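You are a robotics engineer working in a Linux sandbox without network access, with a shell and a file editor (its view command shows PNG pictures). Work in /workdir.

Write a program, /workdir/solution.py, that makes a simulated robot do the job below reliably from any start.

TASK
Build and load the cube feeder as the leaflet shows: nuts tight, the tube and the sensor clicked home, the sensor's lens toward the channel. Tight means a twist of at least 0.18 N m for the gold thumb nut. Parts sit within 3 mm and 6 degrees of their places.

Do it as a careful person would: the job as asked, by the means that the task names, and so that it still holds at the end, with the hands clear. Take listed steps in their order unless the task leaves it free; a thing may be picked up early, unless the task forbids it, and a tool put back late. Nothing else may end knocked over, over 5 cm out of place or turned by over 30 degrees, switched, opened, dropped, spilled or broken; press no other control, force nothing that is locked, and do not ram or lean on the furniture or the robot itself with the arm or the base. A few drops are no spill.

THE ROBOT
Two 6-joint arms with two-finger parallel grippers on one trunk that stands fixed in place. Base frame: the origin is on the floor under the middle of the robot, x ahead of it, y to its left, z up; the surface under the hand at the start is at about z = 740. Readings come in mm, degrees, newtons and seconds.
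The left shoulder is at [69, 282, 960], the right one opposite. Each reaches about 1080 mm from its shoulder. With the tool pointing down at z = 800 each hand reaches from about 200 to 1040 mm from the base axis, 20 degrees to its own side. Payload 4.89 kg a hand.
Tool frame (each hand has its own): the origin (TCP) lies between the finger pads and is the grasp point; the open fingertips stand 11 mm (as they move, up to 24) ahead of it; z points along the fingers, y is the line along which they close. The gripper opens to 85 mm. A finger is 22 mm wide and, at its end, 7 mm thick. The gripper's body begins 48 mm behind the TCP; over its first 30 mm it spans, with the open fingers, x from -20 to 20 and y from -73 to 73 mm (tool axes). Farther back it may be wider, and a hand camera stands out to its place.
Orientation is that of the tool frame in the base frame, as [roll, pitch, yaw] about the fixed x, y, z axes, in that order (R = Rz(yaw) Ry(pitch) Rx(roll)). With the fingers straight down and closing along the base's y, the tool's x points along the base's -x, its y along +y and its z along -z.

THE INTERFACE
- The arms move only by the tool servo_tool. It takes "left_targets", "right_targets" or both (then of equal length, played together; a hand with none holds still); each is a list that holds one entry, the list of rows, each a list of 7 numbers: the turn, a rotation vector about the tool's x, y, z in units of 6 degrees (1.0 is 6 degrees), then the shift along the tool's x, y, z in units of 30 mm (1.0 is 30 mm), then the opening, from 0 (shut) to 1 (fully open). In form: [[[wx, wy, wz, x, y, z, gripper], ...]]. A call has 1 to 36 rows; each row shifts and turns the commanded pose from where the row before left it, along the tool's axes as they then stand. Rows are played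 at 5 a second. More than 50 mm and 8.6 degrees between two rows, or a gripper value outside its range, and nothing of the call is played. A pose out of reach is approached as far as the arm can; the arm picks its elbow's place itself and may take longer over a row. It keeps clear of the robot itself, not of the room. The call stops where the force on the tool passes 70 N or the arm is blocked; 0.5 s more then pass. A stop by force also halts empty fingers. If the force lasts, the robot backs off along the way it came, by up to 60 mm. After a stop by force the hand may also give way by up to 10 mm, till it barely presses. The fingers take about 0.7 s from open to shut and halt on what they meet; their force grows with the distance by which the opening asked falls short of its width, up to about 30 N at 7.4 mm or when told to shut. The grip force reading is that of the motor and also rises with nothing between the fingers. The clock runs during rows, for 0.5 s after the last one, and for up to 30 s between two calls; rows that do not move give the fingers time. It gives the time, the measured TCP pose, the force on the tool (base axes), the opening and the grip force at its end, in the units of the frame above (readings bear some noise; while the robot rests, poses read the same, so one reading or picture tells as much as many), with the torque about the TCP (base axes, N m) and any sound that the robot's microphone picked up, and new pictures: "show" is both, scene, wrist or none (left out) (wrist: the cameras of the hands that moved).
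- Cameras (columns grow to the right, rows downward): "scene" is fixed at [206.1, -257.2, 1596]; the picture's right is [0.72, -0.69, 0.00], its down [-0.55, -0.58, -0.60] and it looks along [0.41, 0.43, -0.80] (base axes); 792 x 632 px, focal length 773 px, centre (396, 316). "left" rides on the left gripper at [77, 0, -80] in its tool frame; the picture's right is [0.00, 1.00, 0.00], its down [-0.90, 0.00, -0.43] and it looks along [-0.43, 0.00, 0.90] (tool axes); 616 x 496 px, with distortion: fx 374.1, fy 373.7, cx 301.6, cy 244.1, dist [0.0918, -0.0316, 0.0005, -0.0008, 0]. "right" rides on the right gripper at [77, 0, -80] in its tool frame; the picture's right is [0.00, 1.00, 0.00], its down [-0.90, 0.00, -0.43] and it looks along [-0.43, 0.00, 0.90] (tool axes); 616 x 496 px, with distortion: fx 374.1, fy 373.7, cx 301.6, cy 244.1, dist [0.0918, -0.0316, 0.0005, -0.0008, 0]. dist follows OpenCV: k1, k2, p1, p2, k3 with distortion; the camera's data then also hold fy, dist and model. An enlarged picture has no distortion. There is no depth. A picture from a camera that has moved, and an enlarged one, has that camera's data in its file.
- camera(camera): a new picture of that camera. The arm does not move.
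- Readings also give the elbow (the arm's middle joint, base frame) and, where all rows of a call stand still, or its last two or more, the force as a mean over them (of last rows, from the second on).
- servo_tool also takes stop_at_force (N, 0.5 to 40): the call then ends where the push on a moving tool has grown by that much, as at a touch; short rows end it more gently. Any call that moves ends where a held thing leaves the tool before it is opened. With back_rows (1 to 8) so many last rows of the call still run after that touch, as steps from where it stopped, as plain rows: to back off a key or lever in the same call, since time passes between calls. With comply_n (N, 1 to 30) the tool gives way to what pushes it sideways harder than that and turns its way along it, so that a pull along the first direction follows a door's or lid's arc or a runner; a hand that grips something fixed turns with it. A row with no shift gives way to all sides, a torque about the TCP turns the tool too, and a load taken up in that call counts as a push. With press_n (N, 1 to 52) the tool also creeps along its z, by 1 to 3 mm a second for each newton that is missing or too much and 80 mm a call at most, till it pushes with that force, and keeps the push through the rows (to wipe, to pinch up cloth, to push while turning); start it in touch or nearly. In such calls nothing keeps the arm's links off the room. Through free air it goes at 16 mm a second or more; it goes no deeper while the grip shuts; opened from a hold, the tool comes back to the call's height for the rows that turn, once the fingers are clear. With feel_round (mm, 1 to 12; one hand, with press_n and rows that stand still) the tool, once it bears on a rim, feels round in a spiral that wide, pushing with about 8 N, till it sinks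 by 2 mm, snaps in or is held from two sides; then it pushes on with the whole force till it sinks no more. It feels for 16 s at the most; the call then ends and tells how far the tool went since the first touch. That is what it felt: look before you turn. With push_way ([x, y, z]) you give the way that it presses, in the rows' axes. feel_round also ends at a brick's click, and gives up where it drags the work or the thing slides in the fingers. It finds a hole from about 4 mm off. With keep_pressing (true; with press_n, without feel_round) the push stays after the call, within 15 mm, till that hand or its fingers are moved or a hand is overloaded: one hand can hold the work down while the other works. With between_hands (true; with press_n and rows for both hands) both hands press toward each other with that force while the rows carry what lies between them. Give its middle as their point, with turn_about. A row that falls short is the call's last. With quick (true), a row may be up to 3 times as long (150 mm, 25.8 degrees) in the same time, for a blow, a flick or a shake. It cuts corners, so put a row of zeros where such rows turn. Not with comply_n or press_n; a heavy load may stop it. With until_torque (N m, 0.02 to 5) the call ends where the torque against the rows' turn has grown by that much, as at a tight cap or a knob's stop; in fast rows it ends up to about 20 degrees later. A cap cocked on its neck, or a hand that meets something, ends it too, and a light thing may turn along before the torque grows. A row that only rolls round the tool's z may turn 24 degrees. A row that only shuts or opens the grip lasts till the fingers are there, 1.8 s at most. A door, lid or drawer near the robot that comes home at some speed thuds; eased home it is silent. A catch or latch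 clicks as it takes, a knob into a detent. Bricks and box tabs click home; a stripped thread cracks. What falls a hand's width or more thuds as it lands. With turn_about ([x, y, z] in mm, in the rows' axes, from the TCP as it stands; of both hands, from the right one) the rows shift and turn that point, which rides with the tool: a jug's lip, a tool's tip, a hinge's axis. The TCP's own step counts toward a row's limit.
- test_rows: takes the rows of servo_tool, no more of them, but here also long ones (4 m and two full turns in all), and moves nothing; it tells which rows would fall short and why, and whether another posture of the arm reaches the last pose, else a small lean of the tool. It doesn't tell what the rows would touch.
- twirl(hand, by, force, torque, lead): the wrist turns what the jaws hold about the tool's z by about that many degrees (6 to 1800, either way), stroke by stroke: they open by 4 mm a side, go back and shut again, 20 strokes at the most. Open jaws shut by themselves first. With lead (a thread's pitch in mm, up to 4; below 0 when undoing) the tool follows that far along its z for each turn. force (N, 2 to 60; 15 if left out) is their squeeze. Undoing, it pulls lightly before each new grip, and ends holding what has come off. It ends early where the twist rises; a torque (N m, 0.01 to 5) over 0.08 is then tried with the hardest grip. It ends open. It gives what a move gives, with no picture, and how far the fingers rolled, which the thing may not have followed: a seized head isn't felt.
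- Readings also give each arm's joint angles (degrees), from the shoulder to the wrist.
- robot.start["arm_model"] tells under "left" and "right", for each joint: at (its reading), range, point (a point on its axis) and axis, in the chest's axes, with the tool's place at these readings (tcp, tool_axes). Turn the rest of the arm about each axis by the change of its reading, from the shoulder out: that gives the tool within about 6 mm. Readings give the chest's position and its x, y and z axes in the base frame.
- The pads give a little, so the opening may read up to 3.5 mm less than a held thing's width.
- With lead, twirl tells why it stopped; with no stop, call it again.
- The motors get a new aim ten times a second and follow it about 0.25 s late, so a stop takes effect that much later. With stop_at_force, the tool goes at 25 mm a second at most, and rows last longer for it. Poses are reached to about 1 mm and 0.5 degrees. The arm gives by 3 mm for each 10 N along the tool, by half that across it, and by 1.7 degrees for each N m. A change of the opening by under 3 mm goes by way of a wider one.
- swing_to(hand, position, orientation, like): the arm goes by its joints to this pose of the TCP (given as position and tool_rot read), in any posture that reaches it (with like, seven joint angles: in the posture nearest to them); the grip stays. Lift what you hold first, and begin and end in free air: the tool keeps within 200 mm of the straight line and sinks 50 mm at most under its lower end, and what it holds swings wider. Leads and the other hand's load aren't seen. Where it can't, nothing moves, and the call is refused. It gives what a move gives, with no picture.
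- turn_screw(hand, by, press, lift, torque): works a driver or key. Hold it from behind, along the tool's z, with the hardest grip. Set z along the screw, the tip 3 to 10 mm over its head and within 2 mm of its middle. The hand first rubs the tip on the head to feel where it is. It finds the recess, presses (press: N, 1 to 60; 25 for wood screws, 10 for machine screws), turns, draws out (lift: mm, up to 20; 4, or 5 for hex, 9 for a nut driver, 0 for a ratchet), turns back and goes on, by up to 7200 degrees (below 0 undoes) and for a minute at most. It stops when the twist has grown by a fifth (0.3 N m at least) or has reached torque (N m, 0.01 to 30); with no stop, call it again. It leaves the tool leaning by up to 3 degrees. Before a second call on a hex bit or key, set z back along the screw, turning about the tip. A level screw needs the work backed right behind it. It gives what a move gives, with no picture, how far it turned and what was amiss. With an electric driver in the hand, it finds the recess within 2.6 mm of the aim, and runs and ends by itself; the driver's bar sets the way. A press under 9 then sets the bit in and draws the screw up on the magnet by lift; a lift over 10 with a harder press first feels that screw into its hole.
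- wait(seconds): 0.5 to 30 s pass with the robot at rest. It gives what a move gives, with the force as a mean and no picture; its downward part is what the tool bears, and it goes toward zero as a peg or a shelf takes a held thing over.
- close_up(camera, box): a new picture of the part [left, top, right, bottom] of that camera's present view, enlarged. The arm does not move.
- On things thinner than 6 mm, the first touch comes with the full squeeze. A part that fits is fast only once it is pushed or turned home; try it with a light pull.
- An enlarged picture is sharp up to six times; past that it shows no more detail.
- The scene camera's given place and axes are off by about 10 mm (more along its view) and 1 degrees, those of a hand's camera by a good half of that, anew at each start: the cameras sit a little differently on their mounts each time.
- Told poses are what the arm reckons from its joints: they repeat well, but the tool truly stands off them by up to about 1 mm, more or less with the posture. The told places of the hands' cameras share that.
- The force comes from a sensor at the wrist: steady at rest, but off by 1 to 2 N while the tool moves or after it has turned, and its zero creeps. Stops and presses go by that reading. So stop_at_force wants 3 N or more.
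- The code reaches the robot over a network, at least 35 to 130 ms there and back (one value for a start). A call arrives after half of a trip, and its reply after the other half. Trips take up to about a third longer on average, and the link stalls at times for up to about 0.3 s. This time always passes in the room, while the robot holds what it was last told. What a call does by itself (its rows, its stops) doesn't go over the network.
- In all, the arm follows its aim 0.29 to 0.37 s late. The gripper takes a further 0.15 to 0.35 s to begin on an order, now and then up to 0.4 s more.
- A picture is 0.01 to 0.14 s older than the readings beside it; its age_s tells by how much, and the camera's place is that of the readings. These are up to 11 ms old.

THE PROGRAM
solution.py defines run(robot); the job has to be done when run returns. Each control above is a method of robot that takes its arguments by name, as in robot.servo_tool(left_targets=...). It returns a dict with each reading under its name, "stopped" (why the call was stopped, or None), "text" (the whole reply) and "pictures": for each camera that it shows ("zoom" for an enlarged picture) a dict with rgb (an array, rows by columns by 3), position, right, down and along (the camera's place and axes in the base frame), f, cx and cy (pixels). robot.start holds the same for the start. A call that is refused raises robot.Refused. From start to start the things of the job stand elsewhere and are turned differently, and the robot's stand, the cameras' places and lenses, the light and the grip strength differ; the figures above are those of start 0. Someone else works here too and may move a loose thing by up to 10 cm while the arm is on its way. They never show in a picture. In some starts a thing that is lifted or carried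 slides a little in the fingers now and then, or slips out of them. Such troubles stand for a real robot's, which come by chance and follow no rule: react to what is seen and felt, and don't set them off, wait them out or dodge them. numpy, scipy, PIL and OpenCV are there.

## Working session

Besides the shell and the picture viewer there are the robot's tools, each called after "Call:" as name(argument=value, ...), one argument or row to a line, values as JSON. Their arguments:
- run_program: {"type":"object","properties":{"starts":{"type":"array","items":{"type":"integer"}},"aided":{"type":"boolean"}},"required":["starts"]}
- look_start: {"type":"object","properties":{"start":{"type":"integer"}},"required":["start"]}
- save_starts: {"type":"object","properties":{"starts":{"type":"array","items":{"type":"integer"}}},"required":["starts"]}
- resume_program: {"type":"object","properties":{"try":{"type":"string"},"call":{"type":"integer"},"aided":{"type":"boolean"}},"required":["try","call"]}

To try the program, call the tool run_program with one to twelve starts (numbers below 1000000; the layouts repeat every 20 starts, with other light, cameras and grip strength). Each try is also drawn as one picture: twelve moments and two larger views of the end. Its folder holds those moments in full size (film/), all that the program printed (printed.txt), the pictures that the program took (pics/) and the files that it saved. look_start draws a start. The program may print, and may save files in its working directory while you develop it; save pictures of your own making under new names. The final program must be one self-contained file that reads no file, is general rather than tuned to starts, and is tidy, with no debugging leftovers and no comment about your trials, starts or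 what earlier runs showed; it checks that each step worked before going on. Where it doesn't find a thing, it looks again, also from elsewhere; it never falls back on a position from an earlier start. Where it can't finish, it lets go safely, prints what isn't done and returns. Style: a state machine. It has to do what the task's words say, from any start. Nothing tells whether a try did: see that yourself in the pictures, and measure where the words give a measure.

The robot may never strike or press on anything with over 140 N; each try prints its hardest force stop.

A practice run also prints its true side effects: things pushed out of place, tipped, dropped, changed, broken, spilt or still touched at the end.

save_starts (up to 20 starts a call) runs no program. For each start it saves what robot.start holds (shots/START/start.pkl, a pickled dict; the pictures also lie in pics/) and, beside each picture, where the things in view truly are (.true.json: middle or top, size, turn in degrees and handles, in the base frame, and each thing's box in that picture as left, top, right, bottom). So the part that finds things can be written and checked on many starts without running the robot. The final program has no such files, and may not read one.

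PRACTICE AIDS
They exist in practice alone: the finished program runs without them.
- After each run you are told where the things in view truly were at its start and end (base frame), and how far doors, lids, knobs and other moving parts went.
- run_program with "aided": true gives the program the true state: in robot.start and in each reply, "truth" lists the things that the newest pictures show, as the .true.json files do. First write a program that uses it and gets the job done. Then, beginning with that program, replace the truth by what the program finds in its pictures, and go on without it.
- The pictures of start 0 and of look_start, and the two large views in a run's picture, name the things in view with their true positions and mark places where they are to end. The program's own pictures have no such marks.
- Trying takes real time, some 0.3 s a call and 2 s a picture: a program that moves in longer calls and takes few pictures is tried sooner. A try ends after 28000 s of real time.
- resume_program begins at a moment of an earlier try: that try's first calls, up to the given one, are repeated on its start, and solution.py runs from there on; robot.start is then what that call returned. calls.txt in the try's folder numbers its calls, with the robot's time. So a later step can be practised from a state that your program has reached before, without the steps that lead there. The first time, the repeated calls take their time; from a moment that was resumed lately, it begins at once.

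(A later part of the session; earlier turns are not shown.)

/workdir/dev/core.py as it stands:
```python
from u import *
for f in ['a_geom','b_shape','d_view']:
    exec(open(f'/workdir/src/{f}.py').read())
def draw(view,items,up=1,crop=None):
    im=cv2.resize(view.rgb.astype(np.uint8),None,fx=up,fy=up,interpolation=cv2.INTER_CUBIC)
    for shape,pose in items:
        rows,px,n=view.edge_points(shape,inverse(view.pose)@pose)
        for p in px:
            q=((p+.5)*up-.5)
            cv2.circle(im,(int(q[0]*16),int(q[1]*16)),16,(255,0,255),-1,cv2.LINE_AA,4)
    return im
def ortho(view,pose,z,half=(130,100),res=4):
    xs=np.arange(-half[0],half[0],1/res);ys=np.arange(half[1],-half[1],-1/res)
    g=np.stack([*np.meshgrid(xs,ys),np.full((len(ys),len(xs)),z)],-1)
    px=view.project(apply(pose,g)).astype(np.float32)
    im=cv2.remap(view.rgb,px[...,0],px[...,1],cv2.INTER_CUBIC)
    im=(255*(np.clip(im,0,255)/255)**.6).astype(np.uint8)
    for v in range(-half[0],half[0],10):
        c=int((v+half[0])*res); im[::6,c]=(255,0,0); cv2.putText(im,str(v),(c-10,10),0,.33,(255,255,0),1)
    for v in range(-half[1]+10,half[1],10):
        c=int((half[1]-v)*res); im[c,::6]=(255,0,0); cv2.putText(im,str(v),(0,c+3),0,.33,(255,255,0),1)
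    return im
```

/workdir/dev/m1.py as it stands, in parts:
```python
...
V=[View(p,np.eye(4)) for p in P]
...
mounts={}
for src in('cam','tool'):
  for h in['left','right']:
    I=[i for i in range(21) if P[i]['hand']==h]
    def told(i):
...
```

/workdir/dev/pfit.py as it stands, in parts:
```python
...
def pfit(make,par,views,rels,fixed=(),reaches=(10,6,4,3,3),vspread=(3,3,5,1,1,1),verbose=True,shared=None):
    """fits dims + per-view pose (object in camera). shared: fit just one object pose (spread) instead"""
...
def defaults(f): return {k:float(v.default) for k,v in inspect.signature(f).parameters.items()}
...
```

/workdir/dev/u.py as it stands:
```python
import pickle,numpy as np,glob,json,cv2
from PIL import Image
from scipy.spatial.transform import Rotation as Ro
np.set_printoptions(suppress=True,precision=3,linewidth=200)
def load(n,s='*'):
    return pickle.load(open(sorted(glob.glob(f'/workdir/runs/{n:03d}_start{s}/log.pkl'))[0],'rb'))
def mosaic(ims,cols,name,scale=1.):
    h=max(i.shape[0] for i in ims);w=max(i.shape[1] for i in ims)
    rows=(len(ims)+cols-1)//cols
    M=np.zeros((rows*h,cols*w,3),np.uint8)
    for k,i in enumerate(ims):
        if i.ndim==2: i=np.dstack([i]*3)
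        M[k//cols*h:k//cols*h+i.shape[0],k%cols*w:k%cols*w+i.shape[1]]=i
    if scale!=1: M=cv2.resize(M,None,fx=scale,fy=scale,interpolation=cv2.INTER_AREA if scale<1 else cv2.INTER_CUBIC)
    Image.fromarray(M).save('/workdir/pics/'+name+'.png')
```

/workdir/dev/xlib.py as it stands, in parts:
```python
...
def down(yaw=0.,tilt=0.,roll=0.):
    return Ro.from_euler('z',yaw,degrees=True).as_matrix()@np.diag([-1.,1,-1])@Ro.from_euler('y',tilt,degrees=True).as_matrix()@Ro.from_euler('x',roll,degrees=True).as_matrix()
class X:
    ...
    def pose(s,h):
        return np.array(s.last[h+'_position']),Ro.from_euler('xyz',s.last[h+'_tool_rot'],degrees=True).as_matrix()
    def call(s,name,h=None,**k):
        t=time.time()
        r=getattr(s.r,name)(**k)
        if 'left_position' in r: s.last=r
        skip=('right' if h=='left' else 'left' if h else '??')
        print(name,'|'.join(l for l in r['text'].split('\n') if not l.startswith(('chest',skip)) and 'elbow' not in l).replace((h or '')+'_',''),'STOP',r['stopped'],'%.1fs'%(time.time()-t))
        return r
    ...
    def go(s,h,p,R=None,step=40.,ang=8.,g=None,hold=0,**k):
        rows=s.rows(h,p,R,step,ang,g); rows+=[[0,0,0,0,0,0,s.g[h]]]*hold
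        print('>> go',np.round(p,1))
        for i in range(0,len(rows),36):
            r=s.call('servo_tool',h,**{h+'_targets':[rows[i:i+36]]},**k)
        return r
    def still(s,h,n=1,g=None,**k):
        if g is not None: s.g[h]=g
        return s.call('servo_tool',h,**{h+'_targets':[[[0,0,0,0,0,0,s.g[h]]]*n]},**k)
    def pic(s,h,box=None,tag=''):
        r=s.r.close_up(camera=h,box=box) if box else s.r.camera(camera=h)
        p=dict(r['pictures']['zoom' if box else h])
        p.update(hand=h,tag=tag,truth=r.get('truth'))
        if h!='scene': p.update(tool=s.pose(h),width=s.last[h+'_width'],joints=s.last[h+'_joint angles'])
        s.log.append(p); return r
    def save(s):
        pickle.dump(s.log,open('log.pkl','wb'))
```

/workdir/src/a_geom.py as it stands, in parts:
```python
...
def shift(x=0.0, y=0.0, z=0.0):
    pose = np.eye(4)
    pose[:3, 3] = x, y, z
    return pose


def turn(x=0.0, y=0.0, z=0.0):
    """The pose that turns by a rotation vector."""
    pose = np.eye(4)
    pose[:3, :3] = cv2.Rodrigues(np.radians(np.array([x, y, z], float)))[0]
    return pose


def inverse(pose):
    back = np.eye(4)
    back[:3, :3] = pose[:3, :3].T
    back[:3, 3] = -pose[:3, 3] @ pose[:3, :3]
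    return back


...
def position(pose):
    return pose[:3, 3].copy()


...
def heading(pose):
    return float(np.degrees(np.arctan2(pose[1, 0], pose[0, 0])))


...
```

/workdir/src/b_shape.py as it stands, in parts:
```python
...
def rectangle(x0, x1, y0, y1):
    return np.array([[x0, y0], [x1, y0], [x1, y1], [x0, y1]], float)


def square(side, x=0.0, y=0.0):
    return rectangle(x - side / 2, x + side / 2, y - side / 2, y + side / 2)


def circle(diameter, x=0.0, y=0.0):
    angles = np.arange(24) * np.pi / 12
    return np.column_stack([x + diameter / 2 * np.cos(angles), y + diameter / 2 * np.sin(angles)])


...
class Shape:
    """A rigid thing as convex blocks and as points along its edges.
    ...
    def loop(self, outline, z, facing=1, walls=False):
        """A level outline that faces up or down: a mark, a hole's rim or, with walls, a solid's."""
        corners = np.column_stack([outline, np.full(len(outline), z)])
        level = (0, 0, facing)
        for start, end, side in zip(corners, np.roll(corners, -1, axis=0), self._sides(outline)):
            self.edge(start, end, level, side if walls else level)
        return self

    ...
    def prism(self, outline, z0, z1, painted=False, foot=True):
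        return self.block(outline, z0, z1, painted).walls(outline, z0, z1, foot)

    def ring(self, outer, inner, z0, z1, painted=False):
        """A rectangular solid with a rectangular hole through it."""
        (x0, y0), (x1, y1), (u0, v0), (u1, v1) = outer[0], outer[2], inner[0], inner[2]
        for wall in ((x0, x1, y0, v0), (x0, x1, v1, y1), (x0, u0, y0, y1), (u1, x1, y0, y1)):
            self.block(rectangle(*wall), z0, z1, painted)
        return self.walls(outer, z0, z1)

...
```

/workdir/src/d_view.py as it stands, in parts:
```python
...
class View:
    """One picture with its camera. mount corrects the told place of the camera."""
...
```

```bash
cd /workdir/dev; sed -i "s/if P\[i\]\['hand'\]==h\]/if P[i]['hand']==h and i!=12]/; s/for src in('cam','tool')/for src in('tool','cam')/" m1.py; python3 m1.py | tail -4; cat > m2.py <<'EOF'
from pfit import *
L=load(4); par,mounts=pickle.load(open('m1.pkl','rb'))
def pusher(L=70,W=25,H=24,kx=-23,nd=9,nz=33,kd=18,kz=50):
    return Shape(3).prism(rectangle(-L/2,L/2,-W/2,W/2),0,H).prism(circle(nd,kx),H,nz).prism(circle(kd,kx),nz,kz)
def sensor(bx=20,by=22,z0=12,z1=44,pg=12,t0=-7,t1=8,tw=7):
    return Shape(1.5).prism(square(pg),0,z0).prism(rectangle(-bx/2,bx/2,-by/2,by/2),z0,z1).loop(np.array([[0,-t1],[tw,-t0],[-tw,-t0]]),z1)
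def bridge(W=50,L=140,H=8,co=44,ch=22,ci=38,wi=28,hy=56,hd=7):
    s=Shape(3).ring(rectangle(-W/2,W/2,-L/2,L/2),square(wi),0,H).loop(square(wi),H).loop(square(wi),0.01).ring(square(co),square(35),H,ch).loop(square(ci),ch)
    return s.loop(circle(hd,0,hy),H).loop(circle(hd,0,-hy),H)
def weight(W=25,H=18,nd=8,nz=28,kd=16,kz=45):
    return Shape(2).prism(square(W),0,H).prism(circle(nd),H,nz).prism(circle(kd),nz,kz)
def nut(D=25.5,z0=3,z1=15,hd=6.4):
    return Shape(2).prism(circle(D),z0,z1).loop(circle(hd),z1)
def tube(W=34,H=62,wi=28,wm=32):
    return Shape(3).ring(square(W),square(wi),0,H).loop(square(wm),H).loop(square(wi),0.01)
ims=[]
T={t['name']:t for t in L[0]['truth']}
for name,f,fixed in[('blue pusher',pusher,()),('green sensor',sensor,()),('orange bridge',bridge,()),('steel weight',weight,()),('gold thumb nut',nut,('z1',)),('magazine tube',tube,())]:
    P=[p for p in L if p['tag']==name]; V=[View(p,mounts[p['hand']]) for p in P]
    t=T[name]; B=shift(*t['centre'][:2],740.7)@turn(z=t['yaw'])
    par,rels=pfit(f,defaults(f),V,[inverse(v.pose)@B for v in V],fixed=fixed,reaches=(14,10,8,6,4,3,3),shared=(2,2,1,0,0,2))
    E=V[0].pose@rels[0]; print(name,position(E),heading(E),t['centre'],t['yaw'])
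    S=f(**par); ims+=[draw(V[i],[(S,E)]) for i in((0,1) if f is not bridge else (3,4))]
mosaic(ims,4,'a',.8)
EOF
python3 m2.py
```

```text
tool left [ 1.551 -5.972  3.213 -0.356 -0.476 -0.103 -0.743 -0.692  0.979 -0.05  -0.11  -0.147] [0.066 0.112 0.268 0.295 0.181 0.103]
tool right [ 7.494 -0.537 10.036 -0.711  0.516 -0.301 -1.028  0.005  0.075 -0.085 -0.064 -0.104] [0.157 0.077 0.134 0.068 0.107 0.038]
cam left [ 1.625 -6.031  3.176 -0.363 -0.473 -0.126 -0.373 -0.102  0.722 -0.052 -0.11  -0.125] [0.087 0.162 0.222 0.296 0.181 0.1  ]
cam right [ 7.656 -0.479 10.198 -0.703  0.504 -0.286 -1.881  0.19   1.06  -0.083 -0.06  -0.122] [0.22  0.047 0.179 0.073 0.103 0.037]
{'L': 70.06, 'W': 24.99, 'H': 23.25, 'kx': -23.23, 'nd': 9.46, 'nz': 34.73, 'kd': 17.95, 'kz': 48.88} med 0.27
blue pusher [532.919 276.819 740.25 ] -168.34573860747705 [532.0, 277.0, 765.0] -168.0
{'bx': 20.62, 'by': 23.34, 'z0': 14.25, 'z1': 43.23, 'pg': 11.43, 't0': -8.27, 't1': 9.78, 'tw': 7.96} med 0.86
green sensor [679.808 437.839 740.422] -126.91390218324308 [679.0, 438.0, 762.0] -127.0
{'W': 50.13, 'L': 140.72, 'H': 7.25, 'co': 44.47, 'ch': 21.51, 'ci': 38.33, 'wi': 27.67, 'hy': 56.32, 'hd': 7.78} med 0.44
orange bridge [774.75  337.337 740.913] 28.74153209681707 [774.0, 337.0, 751.0] 29.0
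{'W': 24.54, 'H': 17.79, 'nd': 8.13, 'nz': 28.62, 'kd': 15.93, 'kz': 43.87} med 0.61
steel weight [471.028 130.163 740.268] 8.746379698865672 [470.0, 130.0, 762.0] 9.0
{'D': 25.68, 'z0': 4.89, 'z1': 15.0, 'hd': 6.65} med 0.85
gold thumb nut [500.673  17.063 740.162] 55.69866356973573 [500.0, 17.0, 747.0] 39.0
{'W': 34.35, 'H': 61.97, 'wi': 27.66, 'wm': 34.38} med 0.15
magazine tube [ 637.19  -248.522  741.091] 133.48146774696727 [638.0, -249.0, 771.0] 133.0
```

View /workdir/pics/a.png

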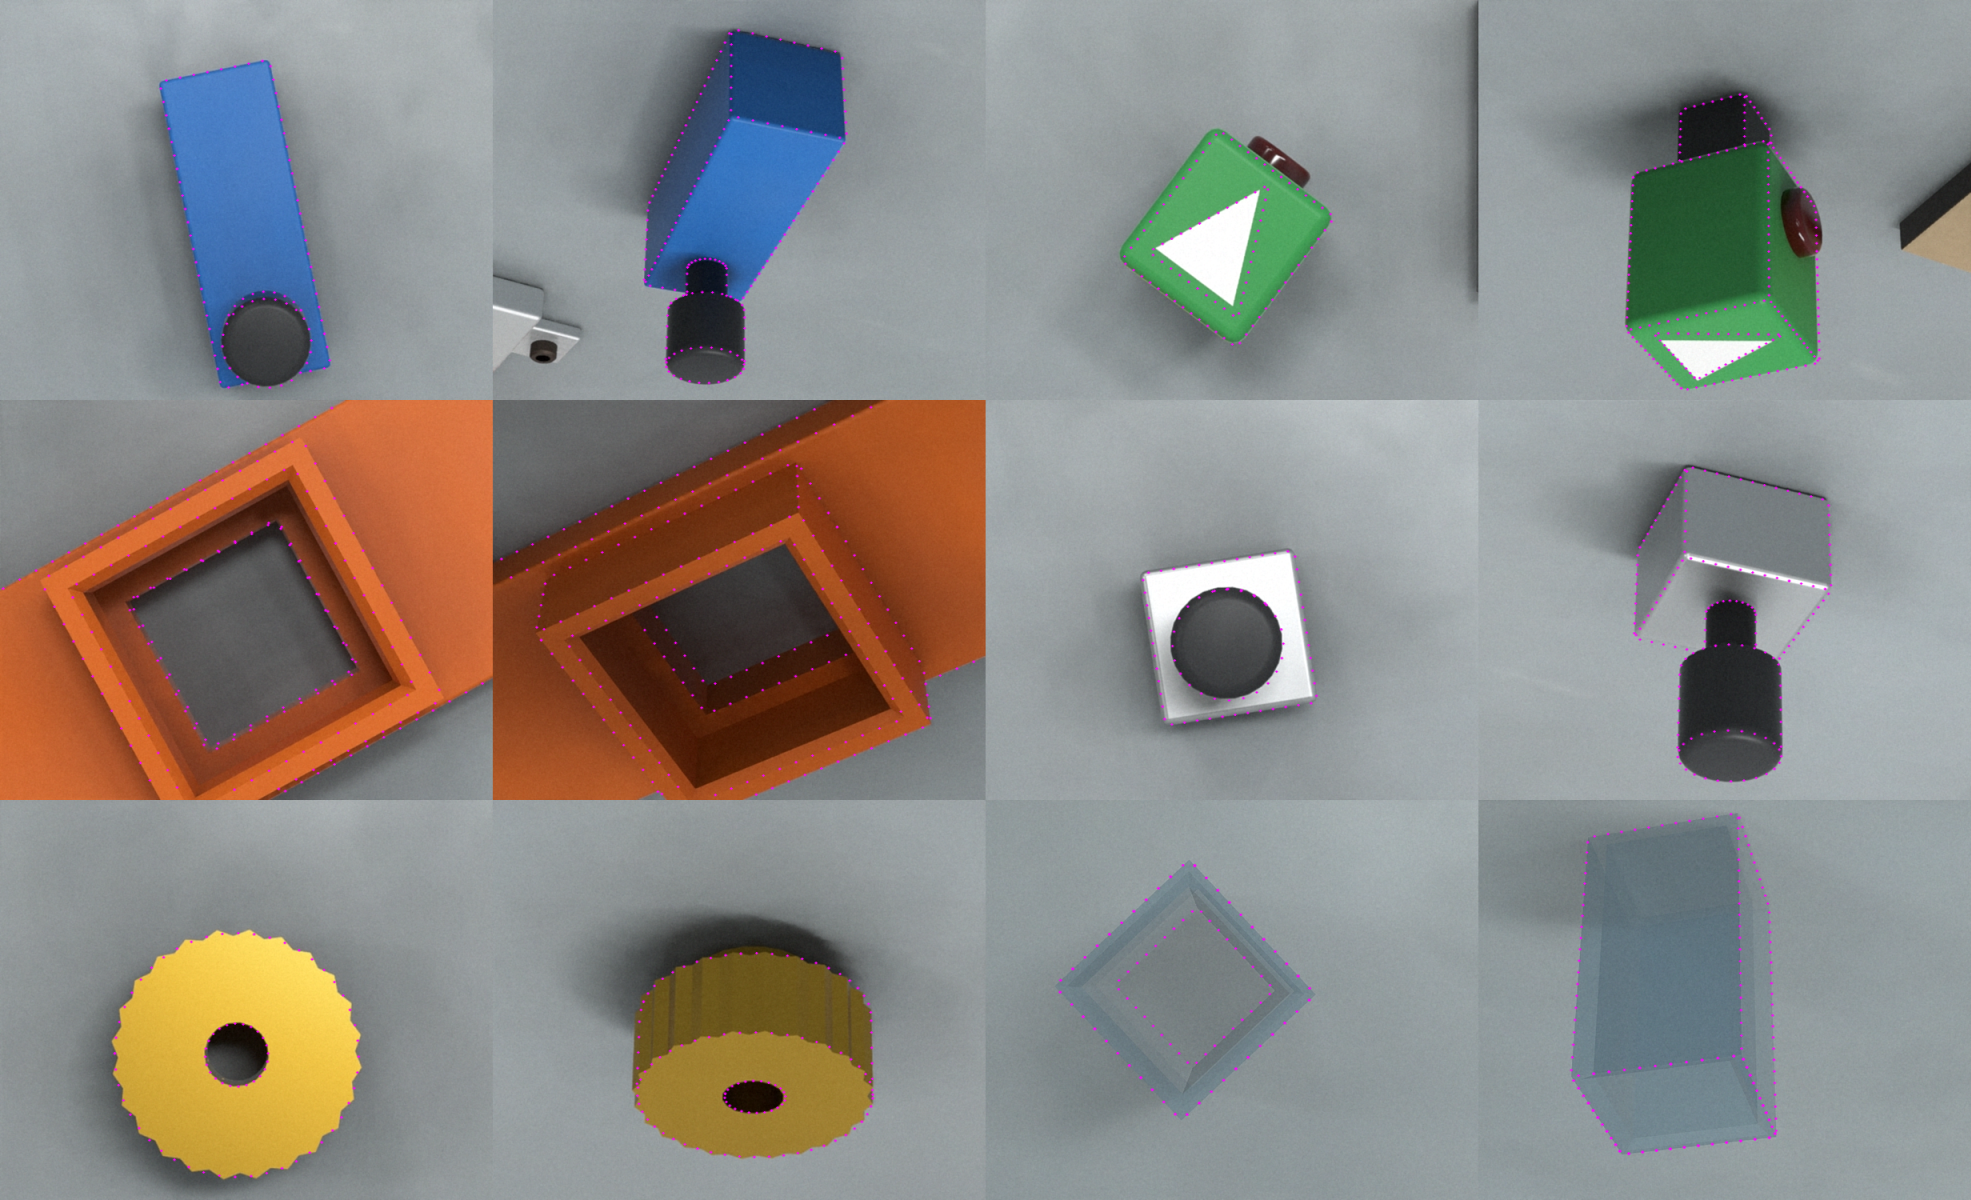

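```bash
cd /workdir; cat > dev/e3.py <<'EOF'
def tip(w): return 11+np.sqrt(57.15**2-(w/2-5.6)**2)-43.55
def wrap(a,m): return (a+m/2)%m-m/2
def run(robot):
    import io,contextlib
    x=X(robot)
    quiet=lambda: contextlib.redirect_stdout(io.StringIO())
    T={}
    for t in robot.start['truth']: T[t['name']+('2' if t['name'] in T else '')]=t
    F={'left':np.array([695.3,159.3,740.6]),'right':np.array([695.0,160,740.1])}; FY=-89.93
    Rz=lambda a: Ro.from_euler('z',a,degrees=True).as_matrix()
    def pick(h,n,off,tz,w,sym,at,dyaw):
        print('=====',n)
        t=T[n]; P=np.array([*t['centre'][:2],740.5])+Rz(t['yaw'])@[off,0,tz+tip(w)]
        dy=wrap(FY+dyaw-t['yaw'],sym)
        y0=wrap(t['yaw'],90) if off==0 else -dy/2
        if 'nut' in n: y0=0;dy=0
        if abs(y0+dy)>100: y0-=90*np.sign(dy)
        with quiet():
            x.go(h,[*P[:2],920],down(y0),g=(w+20)/85,hold=1); x.pic(h,tag=n+' hover')
            x.go(h,P+[0,0,45],hold=1); x.pic(h,tag=n+' pre')
        x.go(h,P,down(y0),stop_at_force=6)
        x.still(h,g=0)
        x.go(h,P+[0,0,30],step=10,hold=1); x.pic(h,tag=n+' held'); x.pic(h,[182,200,422,394],tag=n+' heldz')
        Q=F[h]+Rz(FY)@(np.array(at)+[off,0,tz+tip(w)])
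        with quiet():
            x.go(h,[*P[:2],940],step=25)
            x.go(h,[*Q[:2],940],down(y0+dy),step=30)
        return Q,down(y0+dy)
    def over(h,n,Q,R,up):
        x.go(h,Q+[0,0,up],R,step=15,hold=2); x.pic(h,tag=n+' over'); x.pic(h,[182,170,422,364],tag=n+' overz')
    def rel(h,n,w):
        x.pic(h,tag=n+' in')
        x.still(h,g=(w+14)/85)
        with quiet():
            p,R=x.pose(h); x.go(h,[*p[:2],950],step=20,hold=1)
        r=x.pic(h,[182,70,422,264],tag=n+' done')
        print([t for t in r['truth'] if t['name']==n.strip('2')])
    h='left'
    n='blue pusher'; Q,R=pick(h,n,-23,33,18,360,[-52,0,18],0); over(h,n,Q,R,32)
    x.go(h,Q-[0,0,2],R,step=3,stop_at_force=5); rel(h,n,18)
    n='green sensor'; Q,R=pick(h,n,0,22,24,360,[74.9,47.8,10],0); over(h,n,Q,R,17)
    x.go(h,Q-[0,0,2],R,step=2,stop_at_force=5)
    for i in range(3): x.still(h,5,press_n=8+8*i)
    rel(h,n,24)
    n='orange bridge'; Q,R=pick(h,n,0,10,44,180,[0,0,45],0); over(h,n,Q,R,25)
    x.go(h,Q-[0,0,2],R,step=2,stop_at_force=5); rel(h,n,44)
    for n,y in(('gold thumb nut',56),('gold thumb nut2',-56)):
        Q,R=pick(h,n,0,4,26,1,[0,y,53],0); over(h,n,Q,R,17)
        x.go(h,Q,R,step=1,stop_at_force=4); x.pic(h,[182,170,422,364],tag=n+' touch')
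        x.still(h,5,press_n=5)
        for i in range(4):
            r=x.call('twirl',h,hand=h,by=1800,lead=1,torque=0.25)
            if r['stopped']: break
        rel(h,n,26)
    with quiet(): x.go(h,[500,420,1000],down())
    for h,n in(('right','magazine tube'),('right','purple cube'),('left','white cube'),('left','pink cube'),('left','steel weight')):
        if 'tube' in n:
            Q,R=pick(h,n,0,35,34,90,[0,0,53],0); over(h,n,Q,R,19)
            x.go(h,Q-[0,0,2],R,step=2,stop_at_force=5)
            for i in range(3): x.still(h,5,press_n=8+8*i)
            rel(h,n,34)
        elif 'cube' in n:
            Q,R=pick(h,n,0,14,25,90,[0,0,103],0); over(h,n,Q,R,17)
            x.go(h,Q,R,step=2,stop_at_force=5); rel(h,n,25)
        else:
            Q,R=pick(h,n,0,28,16,90,[0,0,93],0); over(h,n,Q,R,27)
            x.go(h,Q-[0,0,2],R,step=2,stop_at_force=5); rel(h,n,16)
        if n=='purple cube':
            with quiet(): x.go(h,[500,-350,1000],down())
    x.pic('scene',[355,205,565,375],'end')
    x.save()
EOF
sed -i "s/and 'elbow' not in l)/and 'elbow' not in l and 'joint' not in l[:14])/" dev/xlib.py
cat dev/xlib.py dev/e3.py > solution.py
```

```text
(no output)
```

Call:
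run_program(
  starts=[0],
  aided=true,
)

```text
start 0: the program ran to its end; ended at 576 s after 209 calls; force stops 0; side effects: none; picture: runs/005_start0/film.png
truly, at the start (base frame, mm): blue pusher middle [532.0, 277.0, 765.0], turned -168.0 degrees; orange bridge middle [774.0, 337.0, 751.0], turned 29.0 degrees; purple cube middle [716.0, -4.0, 752.0], turned -70.0 degrees; white cube middle [839.0, 123.0, 752.0], turned 33.0 degrees; pink cube middle [673.0, -59.0, 752.0], turned 73.0 degrees; steel weight middle [470.0, 130.0, 762.0], turned 9.0 degrees; gold thumb nut middle [807.0, 219.0, 747.0], turned -107.0 degrees; gold thumb nut middle [500.0, 17.0, 747.0], turned 39.0 degrees; magazine tube middle [638.0, -249.0, 771.0], turned 133.0 degrees; green sensor middle [679.0, 438.0, 762.0], turned -127.0 degrees; sensor stand middle [665.0, 505.0, 748.0], turned -90.0 degrees
truly, at the end (base frame, mm): blue pusher middle [694.0, 201.0, 783.0], turned -91.0 degrees; orange bridge middle [695.0, 160.0, 796.0], turned 90.0 degrees; purple cube middle [695.0, 160.0, 794.0], turned -92.0 degrees; white cube middle [694.0, 160.0, 819.0], turned 0.0 degrees; pink cube middle [696.0, 159.0, 844.0], turned 90.0 degrees; steel weight middle [530.0, 199.0, 762.0], turned 7.0 degrees; gold thumb nut middle [751.0, 160.0, 800.0], turned -134.0 degrees; gold thumb nut middle [639.0, 160.0, 800.0], turned 14.0 degrees; magazine tube middle [695.0, 160.0, 824.0], turned 90.0 degrees; green sensor middle [743.0, 85.0, 772.0], turned -89.0 degrees; feeder leaflet middle [979.0, 137.0, 873.0], turned -91.0 degrees; sensor stand middle [665.0, 505.0, 748.0], turned -90.0 degrees
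 808.7]
servo_tool time_s: 542.3|position: [673.1, -59.4, 808.2]|tool_rot: [180.0, 0.2, 162.8]|force: [-0.4, 0.2, -0.9]|ft_torque: [-0.03, -0.05, 0.0]|width: 24.8|finger_force: 29.6 STOP None 1.0s
>> go [695.3 159.3 898.8]
servo_tool time_s: 548.3|position: [695.6, 158.8, 899.5]|tool_rot: [-179.6, 0.0, 180.0]|force: [0.1, -0.1, 0.5]|mean force: [0.48, -0.04, 0.33]|ft_torque: [0.01, 0.03, -0.03]|width: 24.8|finger_force: 30.3 STOP None 1.0s
>> go [695.3 159.3 881.8]
servo_tool time_s: 550.9|position: [696.0, 159.5, 881.4]|tool_rot: [180.0, 0.3, 180.0]|force: [-0.3, 0.1, -0.2]|ft_torque: [-0.02, 0.0, 0.01]|width: 24.8|finger_force: 29.0 STOP None 1.9s
servo_tool time_s: 552.2|position: [696.1, 159.5, 881.3]|tool_rot: [179.7, -0.1, -180.0]|force: [0.2, -0.3, -0.1]|mean force: [0.2, -0.01, -0.16]|ft_torque: [0.05, 0.03, 0.0]|width: 38.8|finger_force: 0.1 STOP None 0.8s
[{'name': 'pink cube', 'centre': [696.0, 159.0, 844.0], 'size': [25.0, 25.0, 25.0], 'yaw': 90.0, 'tilt': 4, 'foot_top_z': [831.0, 858.0]}]
===== steel weight
>> go [470. 130. 793.]
servo_tool time_s: 560.1|position: [469.0, 129.8, 792.5]|tool_rot: [179.9, -0.1, -170.9]|force: [0.3, 0.5, 0.1]|ft_torque: [-0.08, 0.04, 0.01]|width: 36.0|finger_force: 0.0 STOP None 1.1s
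servo_tool time_s: 561.6|position: [469.0, 129.8, 792.6]|tool_rot: [179.9, -0.1, -170.9]|force: [0.0, 0.5, 0.0]|mean force: [0.08, 0.43, 0.05]|ft_torque: [-0.09, 0.01, 0.01]|width: 0.0|finger_force: 23.8 STOP None 0.7s
>> go [470. 130. 823.]
servo_tool time_s: 563.3|position: [470.3, 129.8, 823.3]|tool_rot: [179.9, 0.0, -170.9]|force: [0.1, 0.2, -0.5]|ft_torque: [-0.04, 0.01, 0.0]|width: 0.0|finger_force: 24.3 STOP None 1.0s
>> go [695.3 159.3 913.1]
servo_tool time_s: 568.9|position: [695.2, 158.8, 913.4]|tool_rot: [-180.0, 0.0, -179.8]|force: [-0.4, 0.7, -0.4]|mean force: [-0.37, 0.35, -0.64]|ft_torque: [-0.11, -0.07, 0.03]|width: 0.0|finger_force: 23.9 STOP None 0.7s
>> go [695.3 159.3 884.1]
servo_tool time_s: 572.6|position: [694.9, 158.9, 883.6]|tool_rot: [179.9, -0.1, 179.7]|force: [0.4, -0.3, 0.4]|ft_torque: [0.02, 0.05, -0.01]|width: 0.0|finger_force: 24.7 STOP None 1.6s
servo_tool time_s: 574.0|position: [694.9, 158.9, 883.6]|tool_rot: [179.9, -0.1, 179.7]|force: [0.2, -0.3, 0.2]|mean force: [0.3, -0.32, 0.27]|ft_torque: [0.04, 0.03, -0.01]|width: 30.0|finger_force: 0.0 STOP None 0.6s
[{'name': 'steel weight', 'centre': [530.0, 199.0, 762.0], 'size': [25.0, 25.0, 45.0], 'yaw': 7.0, 'tilt': 0, 'foot_top_z': [740.0, 785.0]}]
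```

```bash
cd /workdir; sed -e 's/servo_tool time_s: //; s/|tool_rot[^|]*//; s/|ft_torque[^|]*//; s/position: //; s/finger_force/ff/; s/STOP None//' runs/005*/printed.txt | cut -c1-420
```

```text
===== blue pusher
>> go [554.5 281.8 798. ]
5.8|[554.4, 281.6, 798.2]|force: [-0.1, 0.0, 0.2]|width: 37.6|ff: 0.0  0.9s
7.3|[553.9, 282.1, 798.2]|force: [0.1, -0.2, 0.3]|mean force: [0.11, -0.13, 0.12]|width: 18.0|ff: 29.9  0.9s
>> go [554.5 281.8 828. ]
8.8|[554.1, 281.4, 827.9]|force: [0.3, -0.2, -0.7]|width: 18.0|ff: 29.3  0.9s
>> go [695.2 234.3 848.1]
15.8|[695.5, 234.6, 847.4]|force: [3.3, -1.3, 1.6]|mean force: [3.28, -1.24, 1.74]|width: 18.0|ff: 30.3  1.6s
>> go [695.2 234.3 814.1]
17.4|[695.2, 234.4, 841.1]|force: [-0.3, -0.4, -0.2]|width: 18.0|ff: 30.0|stopped in row 5 (left hand): the force on the tool changed by as much as was asked; the commanded pose now lies on the row's line, as far along as the tool got STOP stopped in row 5 (left hand): the force on the tool changed by as much as was asked; the commanded pose now lies on the row's line, as far along as the tool got 0.9s
18.7|[695.2, 234.3, 841.2]|force: [0.0, 0.2, -0.2]|mean force: [0.01, -0.12, -0.03]|width: 32.4|ff: 0.1  0.6s
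[{'name': 'blue pusher', 'centre': [694.0, 201.0, 783.0], 'size': [70.0, 25.0, 50.0], 'yaw': -91.0, 'tilt': 0, 'foot_top_z': [758.0, 808.0]}]
===== green sensor
>> go [679.  438.  786.7]
27.8|[678.9, 438.1, 787.0]|force: [0.4, 0.2, 0.5]|width: 44.4|ff: 0.0  0.9s
29.7|[678.9, 438.1, 786.9]|force: [0.1, 0.0, 0.2]|mean force: [0.19, 0.13, 0.25]|width: 22.0|ff: 29.7  1.1s
>> go [679.  438.  816.7]
31.2|[678.6, 437.8, 816.7]|force: [0.2, 0.1, -0.8]|width: 22.0|ff: 29.6  1.2s
>> go [743.2  84.5 813.8]
39.2|[744.0, 84.0, 813.9]|force: [1.8, -0.8, 0.8]|mean force: [1.82, -0.74, 0.78]|width: 22.0|ff: 29.9  2.1s
>> go [743.2  84.5 794.8]
41.2|[743.4, 84.1, 807.5]|force: [-0.6, 0.2, 0.4]|width: 22.0|ff: 30.3|stopped in row 7 (left hand): the force on the tool changed by as much as was asked; the commanded pose now lies on the row's line, as far along as the tool got STOP stopped in row 7 (left hand): the force on the tool changed by as much as was asked; the commanded pose now lies on the row's line, as far along as the tool got 1.1s
42.9|[742.9, 84.0, 806.8]|force: [-3.4, 0.9, 5.8]|mean force: [-3.06, 0.7, 6.27]|width: 22.0|ff: 29.7  1.1s
44.6|[742.3, 84.3, 797.3]|force: [-10.3, 2.6, 16.8]|mean force: [-7.15, 2.03, 9.16]|width: 22.0|ff: 29.9|heard: snap  1.3s
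46.2|[742.3, 84.2, 797.3]|force: [-13.2, 3.6, 25.7]|mean force: [-12.12, 3.47, 22.94]|width: 22.0|ff: 29.7  1.1s
48.4|[742.3, 84.3, 797.3]|force: [0.0, 0.0, 0.2]|mean force: [-0.02, 0.18, 0.18]|width: 38.0|ff: 0.1  0.9s
[{'name': 'green sensor', 'centre': [743.0, 85.0, 772.0], 'size': [22.0, 24.0, 44.0], 'yaw': -89.0, 'tilt': 0, 'foot_top_z': [750.0, 794.0]}]
===== orange bridge
>> go [774.  337.  772.7]
57.5|[773.9, 337.1, 772.7]|force: [-0.4, 0.3, 0.1]|width: 64.0|ff: 0.0  1.0s
59.9|[774.3, 336.7, 772.9]|force: [-0.2, 0.2, 0.3]|mean force: [-0.22, 0.27, 0.2]|width: 44.4|ff: 29.5  1.1s
>> go [774.  337.  802.7]
61.4|[773.8, 337.3, 802.4]|force: [-0.8, 0.1, -1.1]|width: 44.4|ff: 29.5  1.1s
>> go [695.3 159.3 842.8]
68.1|[696.2, 159.2, 841.9]|force: [2.0, -0.5, 1.2]|mean force: [2.06, -0.54, 0.87]|width: 44.4|ff: 30.0  1.7s
>> go [695.3 159.3 815.8]
72.2|[695.0, 159.0, 818.0]|force: [-0.3, -0.1, 0.4]|width: 44.4|ff: 29.6|stopped in row 14 (left hand): the force on the tool changed by as much as was asked; the commanded pose now lies on the row's line, as far along as the tool got STOP stopped in row 14 (left hand): the force on the tool changed by as much as was asked; the commanded pose now lies on the row's line, as far along as the tool got 2.2s
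73.5|[695.0, 159.0, 817.9]|force: [-0.4, 0.0, 0.1]|mean force: [-0.22, 0.06, 0.04]|width: 58.4|ff: 0.0  0.7s
[{'name': 'orange bridge', 'centre': [695.0, 160.0, 796.0], 'size': [50.0, 140.0, 22.0], 'yaw': 90.0, 'tilt': 0, 'foot_top_z': [785.0, 807.0]}]
===== gold thumb nut
>> go [807.  219.  768.6]
83.2|[807.5, 219.1, 768.8]|force: [-0.3, -0.3, 0.2]|width: 46.4|ff: 0.0  1.0s
84.7|[807.5, 219.1, 768.6]|force: [-0.3, 0.4, 0.4]|mean force: [-0.19, 0.11, 0.13]|width: 24.8|ff: 29.7  0.9s
>> go [807.  219.  798.6]
86.4|[807.5, 218.9, 798.6]|force: [0.1, -0.2, -0.9]|width: 24.8|ff: 29.8  1.5s
>> go [751.3 159.4 838.7]
92.3|[751.5, 159.0, 839.5]|force: [0.0, 0.3, -0.6]|mean force: [0.22, 0.06, -0.61]|width: 24.8|ff: 29.6  2.0s
>> go [751.3 159.4 821.7]
95.2|[751.0, 159.4, 830.3]|force: [-0.2, -0.2, 0.0]|width: 24.8|ff: 29.4|stopped in row 11 (left hand): the force on the tool changed by as much as was asked; the commanded pose now lies on the row's line, as far along as the tool got STOP stopped in row 11 (left hand): the force on the tool changed by as much as was asked; the commanded pose now lies on the row's line, as far along as the tool got 1.9s
96.9|[751.0, 159.4, 830.3]|force: [-1.0, 0.4, 3.8]|mean force: [-2.31, 1.1, 3.98]|width: 24.8|ff: 29.9  1.3s
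twirl time_s: 162.4|[751.3, 159.7, 829.6]|force: [-4.5, 1.3, -3.3]|mean force: [-4.75, 1.26, -3.72]|width: 38.0|ff: 0.1|fingers rolled: 1060.0|strokes: 7  39.0s
twirl time_s: 225.2|[751.6, 159.4, 827.4]|force: [-4.8, 1.5, -3.2]|mean force: [-4.77, 1.32, -3.11]|width: 38.0|ff: 0.0|fingers rolled: 900.0|strokes: 6  40.9s
twirl time_s: 260.3|[751.4, 159.2, 826.9]|force: [-1.3, -0.1, -0.8]|mean force: [-1.21, 0.14, -0.93]|width: 38.0|ff: 0.1|fingers rolled: 201.0|strokes: 4|stopped: the twist at the wrist rose to the torque asked for STOP the twist at the wrist rose to the torque asked for 23.2s
261.9|[751.4, 159.2, 826.9]|force: [-1.4, -0.1, -0.7]|mean force: [-1.26, 0.03, -0.88]|width: 40.0|ff: 0.1  0.7s
[{'name': 'gold thumb nut', 'centre': [751.0, 160.0, 800.0], 'size': [26.0, 26.0, 15.0], 'yaw': -134.0, 'tilt': 0, 'foot_top_z': [793.0, 808.0]}, {'name': 'gold thumb nut', 'centre': [500.0, 17.0, 747.0], 'size': [26.0, 26.0, 15.0], 'yaw': 39.0, 'tilt': 0, 'foot_top_z': [740.0, 755.0]}]
===== gold thumb nut2
>> go [500.   17.  768.6]
270.8|[499.6, 17.2, 768.2]|force: [-0.1, 0.1, -0.4]|width: 46.0|ff: 0.1  1.0s
272.9|[499.8, 17.5, 768.3]|force: [0.3, 0.3, -0.3]|mean force: [0.08, 0.35, -0.15]|width: 25.2|ff: 29.7  1.2s
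>> go [500.   17.  798.6]
274.6|[500.4, 16.8, 798.4]|force: [0.2, 0.3, -1.1]|width: 25.2|ff: 30.1  1.1s
>> go [639.3 159.2 838.7]
281.2|[639.2, 159.0, 837.8]|force: [0.1, 0.4, -0.7]|mean force: [0.26, 0.33, -0.87]|width: 25.2|ff: 30.1  1.6s
>> go [639.3 159.2 821.7]
284.7|[639.1, 159.5, 827.4]|force: [-0.2, 0.1, 0.0]|width: 25.2|ff: 30.7|stopped in row 14 (left hand): the force on the tool changed by as much as was asked; the commanded pose now lies on the row's line, as far along as the tool got STOP stopped in row 14 (left hand): the force on the tool changed by as much as was asked; the commanded pose now lies on the row's line, as far along as the tool got 2.3s
286.4|[639.2, 159.5, 827.4]|force: [-0.5, 0.2, 4.5]|mean force: [-0.94, 0.52, 4.28]|width: 24.8|ff: 30.4  1.4s
twirl time_s: 352.4|[639.6, 159.2, 825.0]|force: [-4.8, 1.3, -3.3]|mean force: [-4.69, 1.35, -3.22]|width: 38.0|ff: 0.1|fingers rolled: 1060.0|strokes: 7  39.9s
twirl time_s: 415.7|[637.8, 158.3, 822.9]|force: [-4.8, 1.2, -2.9]|mean force: [-4.11, 1.71, -3.08]|width: 38.0|ff: 0.1|fingers rolled: 900.0|strokes: 6  42.0s
twirl time_s: 451.4|[639.4, 159.4, 822.8]|force: [0.9, -1.0, 0.9]|mean force: [1.01, -0.65, 0.83]|width: 38.0|ff: 0.2|fingers rolled: 226.0|strokes: 4|stopped: the twist at the wrist rose to the torque asked for STOP the twist at the wrist rose to the torque asked for 23.3s
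452.9|[639.4, 159.4, 822.8]|force: [1.1, -0.8, 0.6]|mean force: [1.03, -0.77, 0.7]|width: 40.0|ff: 0.0  0.8s
[{'name': 'gold thumb nut', 'centre': [751.0, 160.0, 800.0], 'size': [26.0, 26.0, 15.0], 'yaw': -134.0, 'tilt': 0, 'foot_top_z': [793.0, 808.0]}, {'name': 'gold thumb nut', 'centre': [639.0, 160.0, 800.0], 'size': [26.0, 26.0, 15.0], 'yaw': 14.0, 'tilt': 0, 'foot_top_z': [793.0, 808.0]}]
===== magazine tube
>> go [ 638. -249.  799.]
463.6|[638.3, -248.9, 799.5]|force: [0.1, 0.0, -0.1]|width: 54.0|ff: 0.1  1.2s
465.7|[638.2, -248.9, 798.8]|force: [0.2, -0.3, -0.1]|mean force: [0.03, 0.08, -0.06]|width: 34.0|ff: 29.9  1.3s
>> go [ 638. -249.  829.]
467.4|[638.5, -249.1, 829.0]|force: [0.3, 0.1, -0.9]|width: 34.0|ff: 29.4  1.1s
>> go [695.  160.  870.6]
474.7|[695.0, 160.0, 870.5]|force: [-0.1, 0.2, 0.4]|mean force: [0.04, 0.31, 0.5]|width: 34.0|ff: 29.9  1.5s
>> go [695.  160.  849.6]
478.0|[695.0, 160.0, 851.5]|force: [-0.4, 0.0, -1.5]|width: 34.0|ff: 29.2|heard: snap|stopped in row 11 (right hand): the force on the tool changed by as much as was asked; the commanded pose now lies on the row's line, as far along as the tool got STOP stopped in row 11 (right hand): the force on the tool changed by as much as was asked; the commanded pose now lies on the row's line, as far along as the tool got 2.6
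479.6|[695.0, 160.0, 851.5]|force: [-1.9, -1.7, 6.8]|mean force: [-1.74, -1.36, 7.09]|width: 34.0|ff: 29.8  2.1s
481.3|[695.0, 160.0, 851.5]|force: [-3.3, -2.8, 15.8]|mean force: [-3.07, -2.4, 13.96]|width: 34.0|ff: 29.9  1.5s
483.0|[695.0, 160.0, 851.4]|force: [-4.9, -4.0, 24.3]|mean force: [-4.56, -3.63, 22.53]|width: 34.0|ff: 29.1  1.5s
484.8|[694.8, 159.9, 850.9]|force: [0.2, 0.2, 0.0]|mean force: [-0.12, -0.18, 0.43]|width: 48.0|ff: 0.1  1.4s
[{'name': 'magazine tube', 'centre': [695.0, 160.0, 824.0], 'size': [34.0, 34.0, 62.0], 'yaw': 90.0, 'tilt': 0, 'foot_top_z': [793.0, 855.0]}]
===== purple cube
>> go [716.   -4.  778.7]
492.7|[715.2, -3.3, 779.1]|force: [-0.2, -0.3, 0.2]|width: 45.2|ff: 0.1  1.1s
494.8|[715.6, -3.6, 779.2]|force: [-0.1, 0.0, 0.1]|mean force: [-0.1, -0.09, 0.31]|width: 24.8|ff: 29.7  1.3s
>> go [716.   -4.  808.7]
496.3|[715.9, -3.8, 808.5]|force: [0.0, 0.2, -0.4]|width: 24.8|ff: 29.7  0.8s
>> go [695.  160.  898.3]
501.9|[695.2, 159.6, 898.3]|force: [0.2, 0.0, 0.5]|mean force: [0.31, 0.29, 0.56]|width: 24.8|ff: 29.8  1.1s
>> go [695.  160.  881.3]
504.6|[695.6, 159.9, 881.2]|force: [-0.3, -0.5, -0.1]|width: 24.8|ff: 29.9  1.6s
505.9|[695.6, 160.0, 881.2]|force: [0.1, -0.4, 0.3]|mean force: [-0.11, -0.25, 0.13]|width: 38.8|ff: 0.1  0.8s
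[{'name': 'purple cube', 'centre': [695.0, 160.0, 794.0], 'size': [25.0, 25.0, 25.0], 'yaw': -90.0, 'tilt': 7, 'foot_top_z': [780.0, 808.0]}]
===== white cube
>> go [839.  123.  778.7]
518.5|[838.7, 122.8, 778.6]|force: [0.1, 0.0, 0.1]|width: 45.2|ff: 0.2  1.1s
520.0|[839.5, 122.4, 778.7]|force: [-0.1, 0.0, 0.2]|mean force: [0.0, -0.05, 0.1]|width: 25.2|ff: 29.6  0.8s
>> go [839.  123.  808.7]
521.5|[838.8, 123.4, 809.0]|force: [-0.1, 0.2, -0.8]|width: 25.2|ff: 30.0  1.0s
>> go [695.3 159.3 898.8]
526.9|[695.7, 159.3, 899.3]|force: [-1.5, 0.4, -0.9]|mean force: [-1.38, 0.26, -1.08]|width: 25.2|ff: 29.7  1.2s
>> go [695.3 159.3 881.8]
529.5|[695.7, 159.1, 882.3]|force: [0.3, 0.1, -0.6]|width: 25.2|ff: 30.0  1.9s
530.8|[695.7, 159.0, 882.2]|force: [0.1, 0.0, -0.2]|mean force: [0.23, 0.14, -0.38]|width: 38.8|ff: 0.0  0.7s
[{'name': 'white cube', 'centre': [694.0, 160.0, 819.0], 'size': [25.0, 25.0, 25.0], 'yaw': 0.0, 'tilt': 4, 'foot_top_z': [806.0, 832.0]}]
===== pink cube
>> go [673.  -59.  778.7]
538.7|[673.2, -58.3, 778.9]|force: [-0.3, 0.3, -0.1]|width: 44.8|ff: 0.1  1.2s
540.8|[672.7, -58.8, 778.9]|force: [-0.2, 0.1, -0.2]|mean force: [-0.29, 0.27, -0.01]|width: 24.8|ff: 29.5  1.0s
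>> go [673.  -59.  808.7]
542.3|[673.1, -59.4, 808.2]|force: [-0.4, 0.2, -0.9]|width: 24.8|ff: 29.6  1.0s
>> go [695.3 159.3 898.8]
548.3|[695.6, 158.8, 899.5]|force: [0.1, -0.1, 0.5]|mean force: [0.48, -0.04, 0.33]|width: 24.8|ff: 30.3  1.0s
>> go [695.3 159.3 881.8]
550.9|[696.0, 159.5, 881.4]|force: [-0.3, 0.1, -0.2]|width: 24.8|ff: 29.0  1.9s
552.2|[696.1, 159.5, 881.3]|force: [0.2, -0.3, -0.1]|mean force: [0.2, -0.01, -0.16]|width: 38.8|ff: 0.1  0.8s
[{'name': 'pink cube', 'centre': [696.0, 159.0, 844.0], 'size': [25.0, 25.0, 25.0], 'yaw': 90.0, 'tilt': 4, 'foot_top_z': [831.0, 858.0]}]
===== steel weight
>> go [470. 130. 793.]
560.1|[469.0, 129.8, 792.5]|force: [0.3, 0.5, 0.1]|width: 36.0|ff: 0.0  1.1s
561.6|[469.0, 129.8, 792.6]|force: [0.0, 0.5, 0.0]|mean force: [0.08, 0.43, 0.05]|width: 0.0|ff: 23.8  0.7s
>> go [470. 130. 823.]
563.3|[470.3, 129.8, 823.3]|force: [0.1, 0.2, -0.5]|width: 0.0|ff: 24.3  1.0s
>> go [695.3 159.3 913.1]
568.9|[695.2, 158.8, 913.4]|force: [-0.4, 0.7, -0.4]|mean force: [-0.37, 0.35, -0.64]|width: 0.0|ff: 23.9  0.7s
>> go [695.3 159.3 884.1]
572.6|[694.9, 158.9, 883.6]|force: [0.4, -0.3, 0.4]|width: 0.0|ff: 24.7  1.6s
574.0|[694.9, 158.9, 883.6]|force: [0.2, -0.3, 0.2]|mean force: [0.3, -0.32, 0.27]|width: 30.0|ff: 0.0  0.6s
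[{'name': 'steel weight', 'centre': [530.0, 199.0, 762.0], 'size': [25.0, 25.0, 45.0], 'yaw': 7.0, 'tilt': 0, 'foot_top_z': [740.0, 785.0]}]
```

```bash
cd /workdir/dev; python3 -c "
from u import *
L=load(5); D={p['tag']:p for p in L}
mosaic([D[t]['rgb'] for t in ['blue pusher held','blue pusher over','blue pusher in','green sensor overz','orange bridge over','gold thumb nut overz','gold thumb nut touch','gold thumb nut2 touch','magazine tube heldz','magazine tube overz','magazine tube done','purple cube overz']],4,'a',.8)
mosaic([D[t]['rgb'] for t in ['purple cube done','white cube pre','white cube heldz','white cube overz','pink cube done','steel weight hover','steel weight pre','end']],4,'b',.62)
for p in L:
    for t in p['truth']:
        if 'weight' in t['name'] and ('weight' in p['tag'] or 'pink' in p['tag']): print(p['tag'],t['centre'])
"
```

```text
pink cube hover [470.0, 130.0, 762.0]
pink cube pre [470.0, 130.0, 762.0]
pink cube held [470.0, 130.0, 762.0]
pink cube heldz [470.0, 130.0, 762.0]
pink cube over [470.0, 130.0, 762.0]
pink cube overz [470.0, 130.0, 762.0]
pink cube in [470.0, 130.0, 762.0]
pink cube done [470.0, 130.0, 762.0]
steel weight hover [470.0, 130.0, 762.0]
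steel weight pre [510.0, 176.0, 763.0]
steel weight held [530.0, 199.0, 762.0]
steel weight heldz [530.0, 199.0, 762.0]
steel weight over [530.0, 199.0, 762.0]
steel weight overz [530.0, 199.0, 762.0]
steel weight in [530.0, 199.0, 762.0]
steel weight done [530.0, 199.0, 762.0]
```

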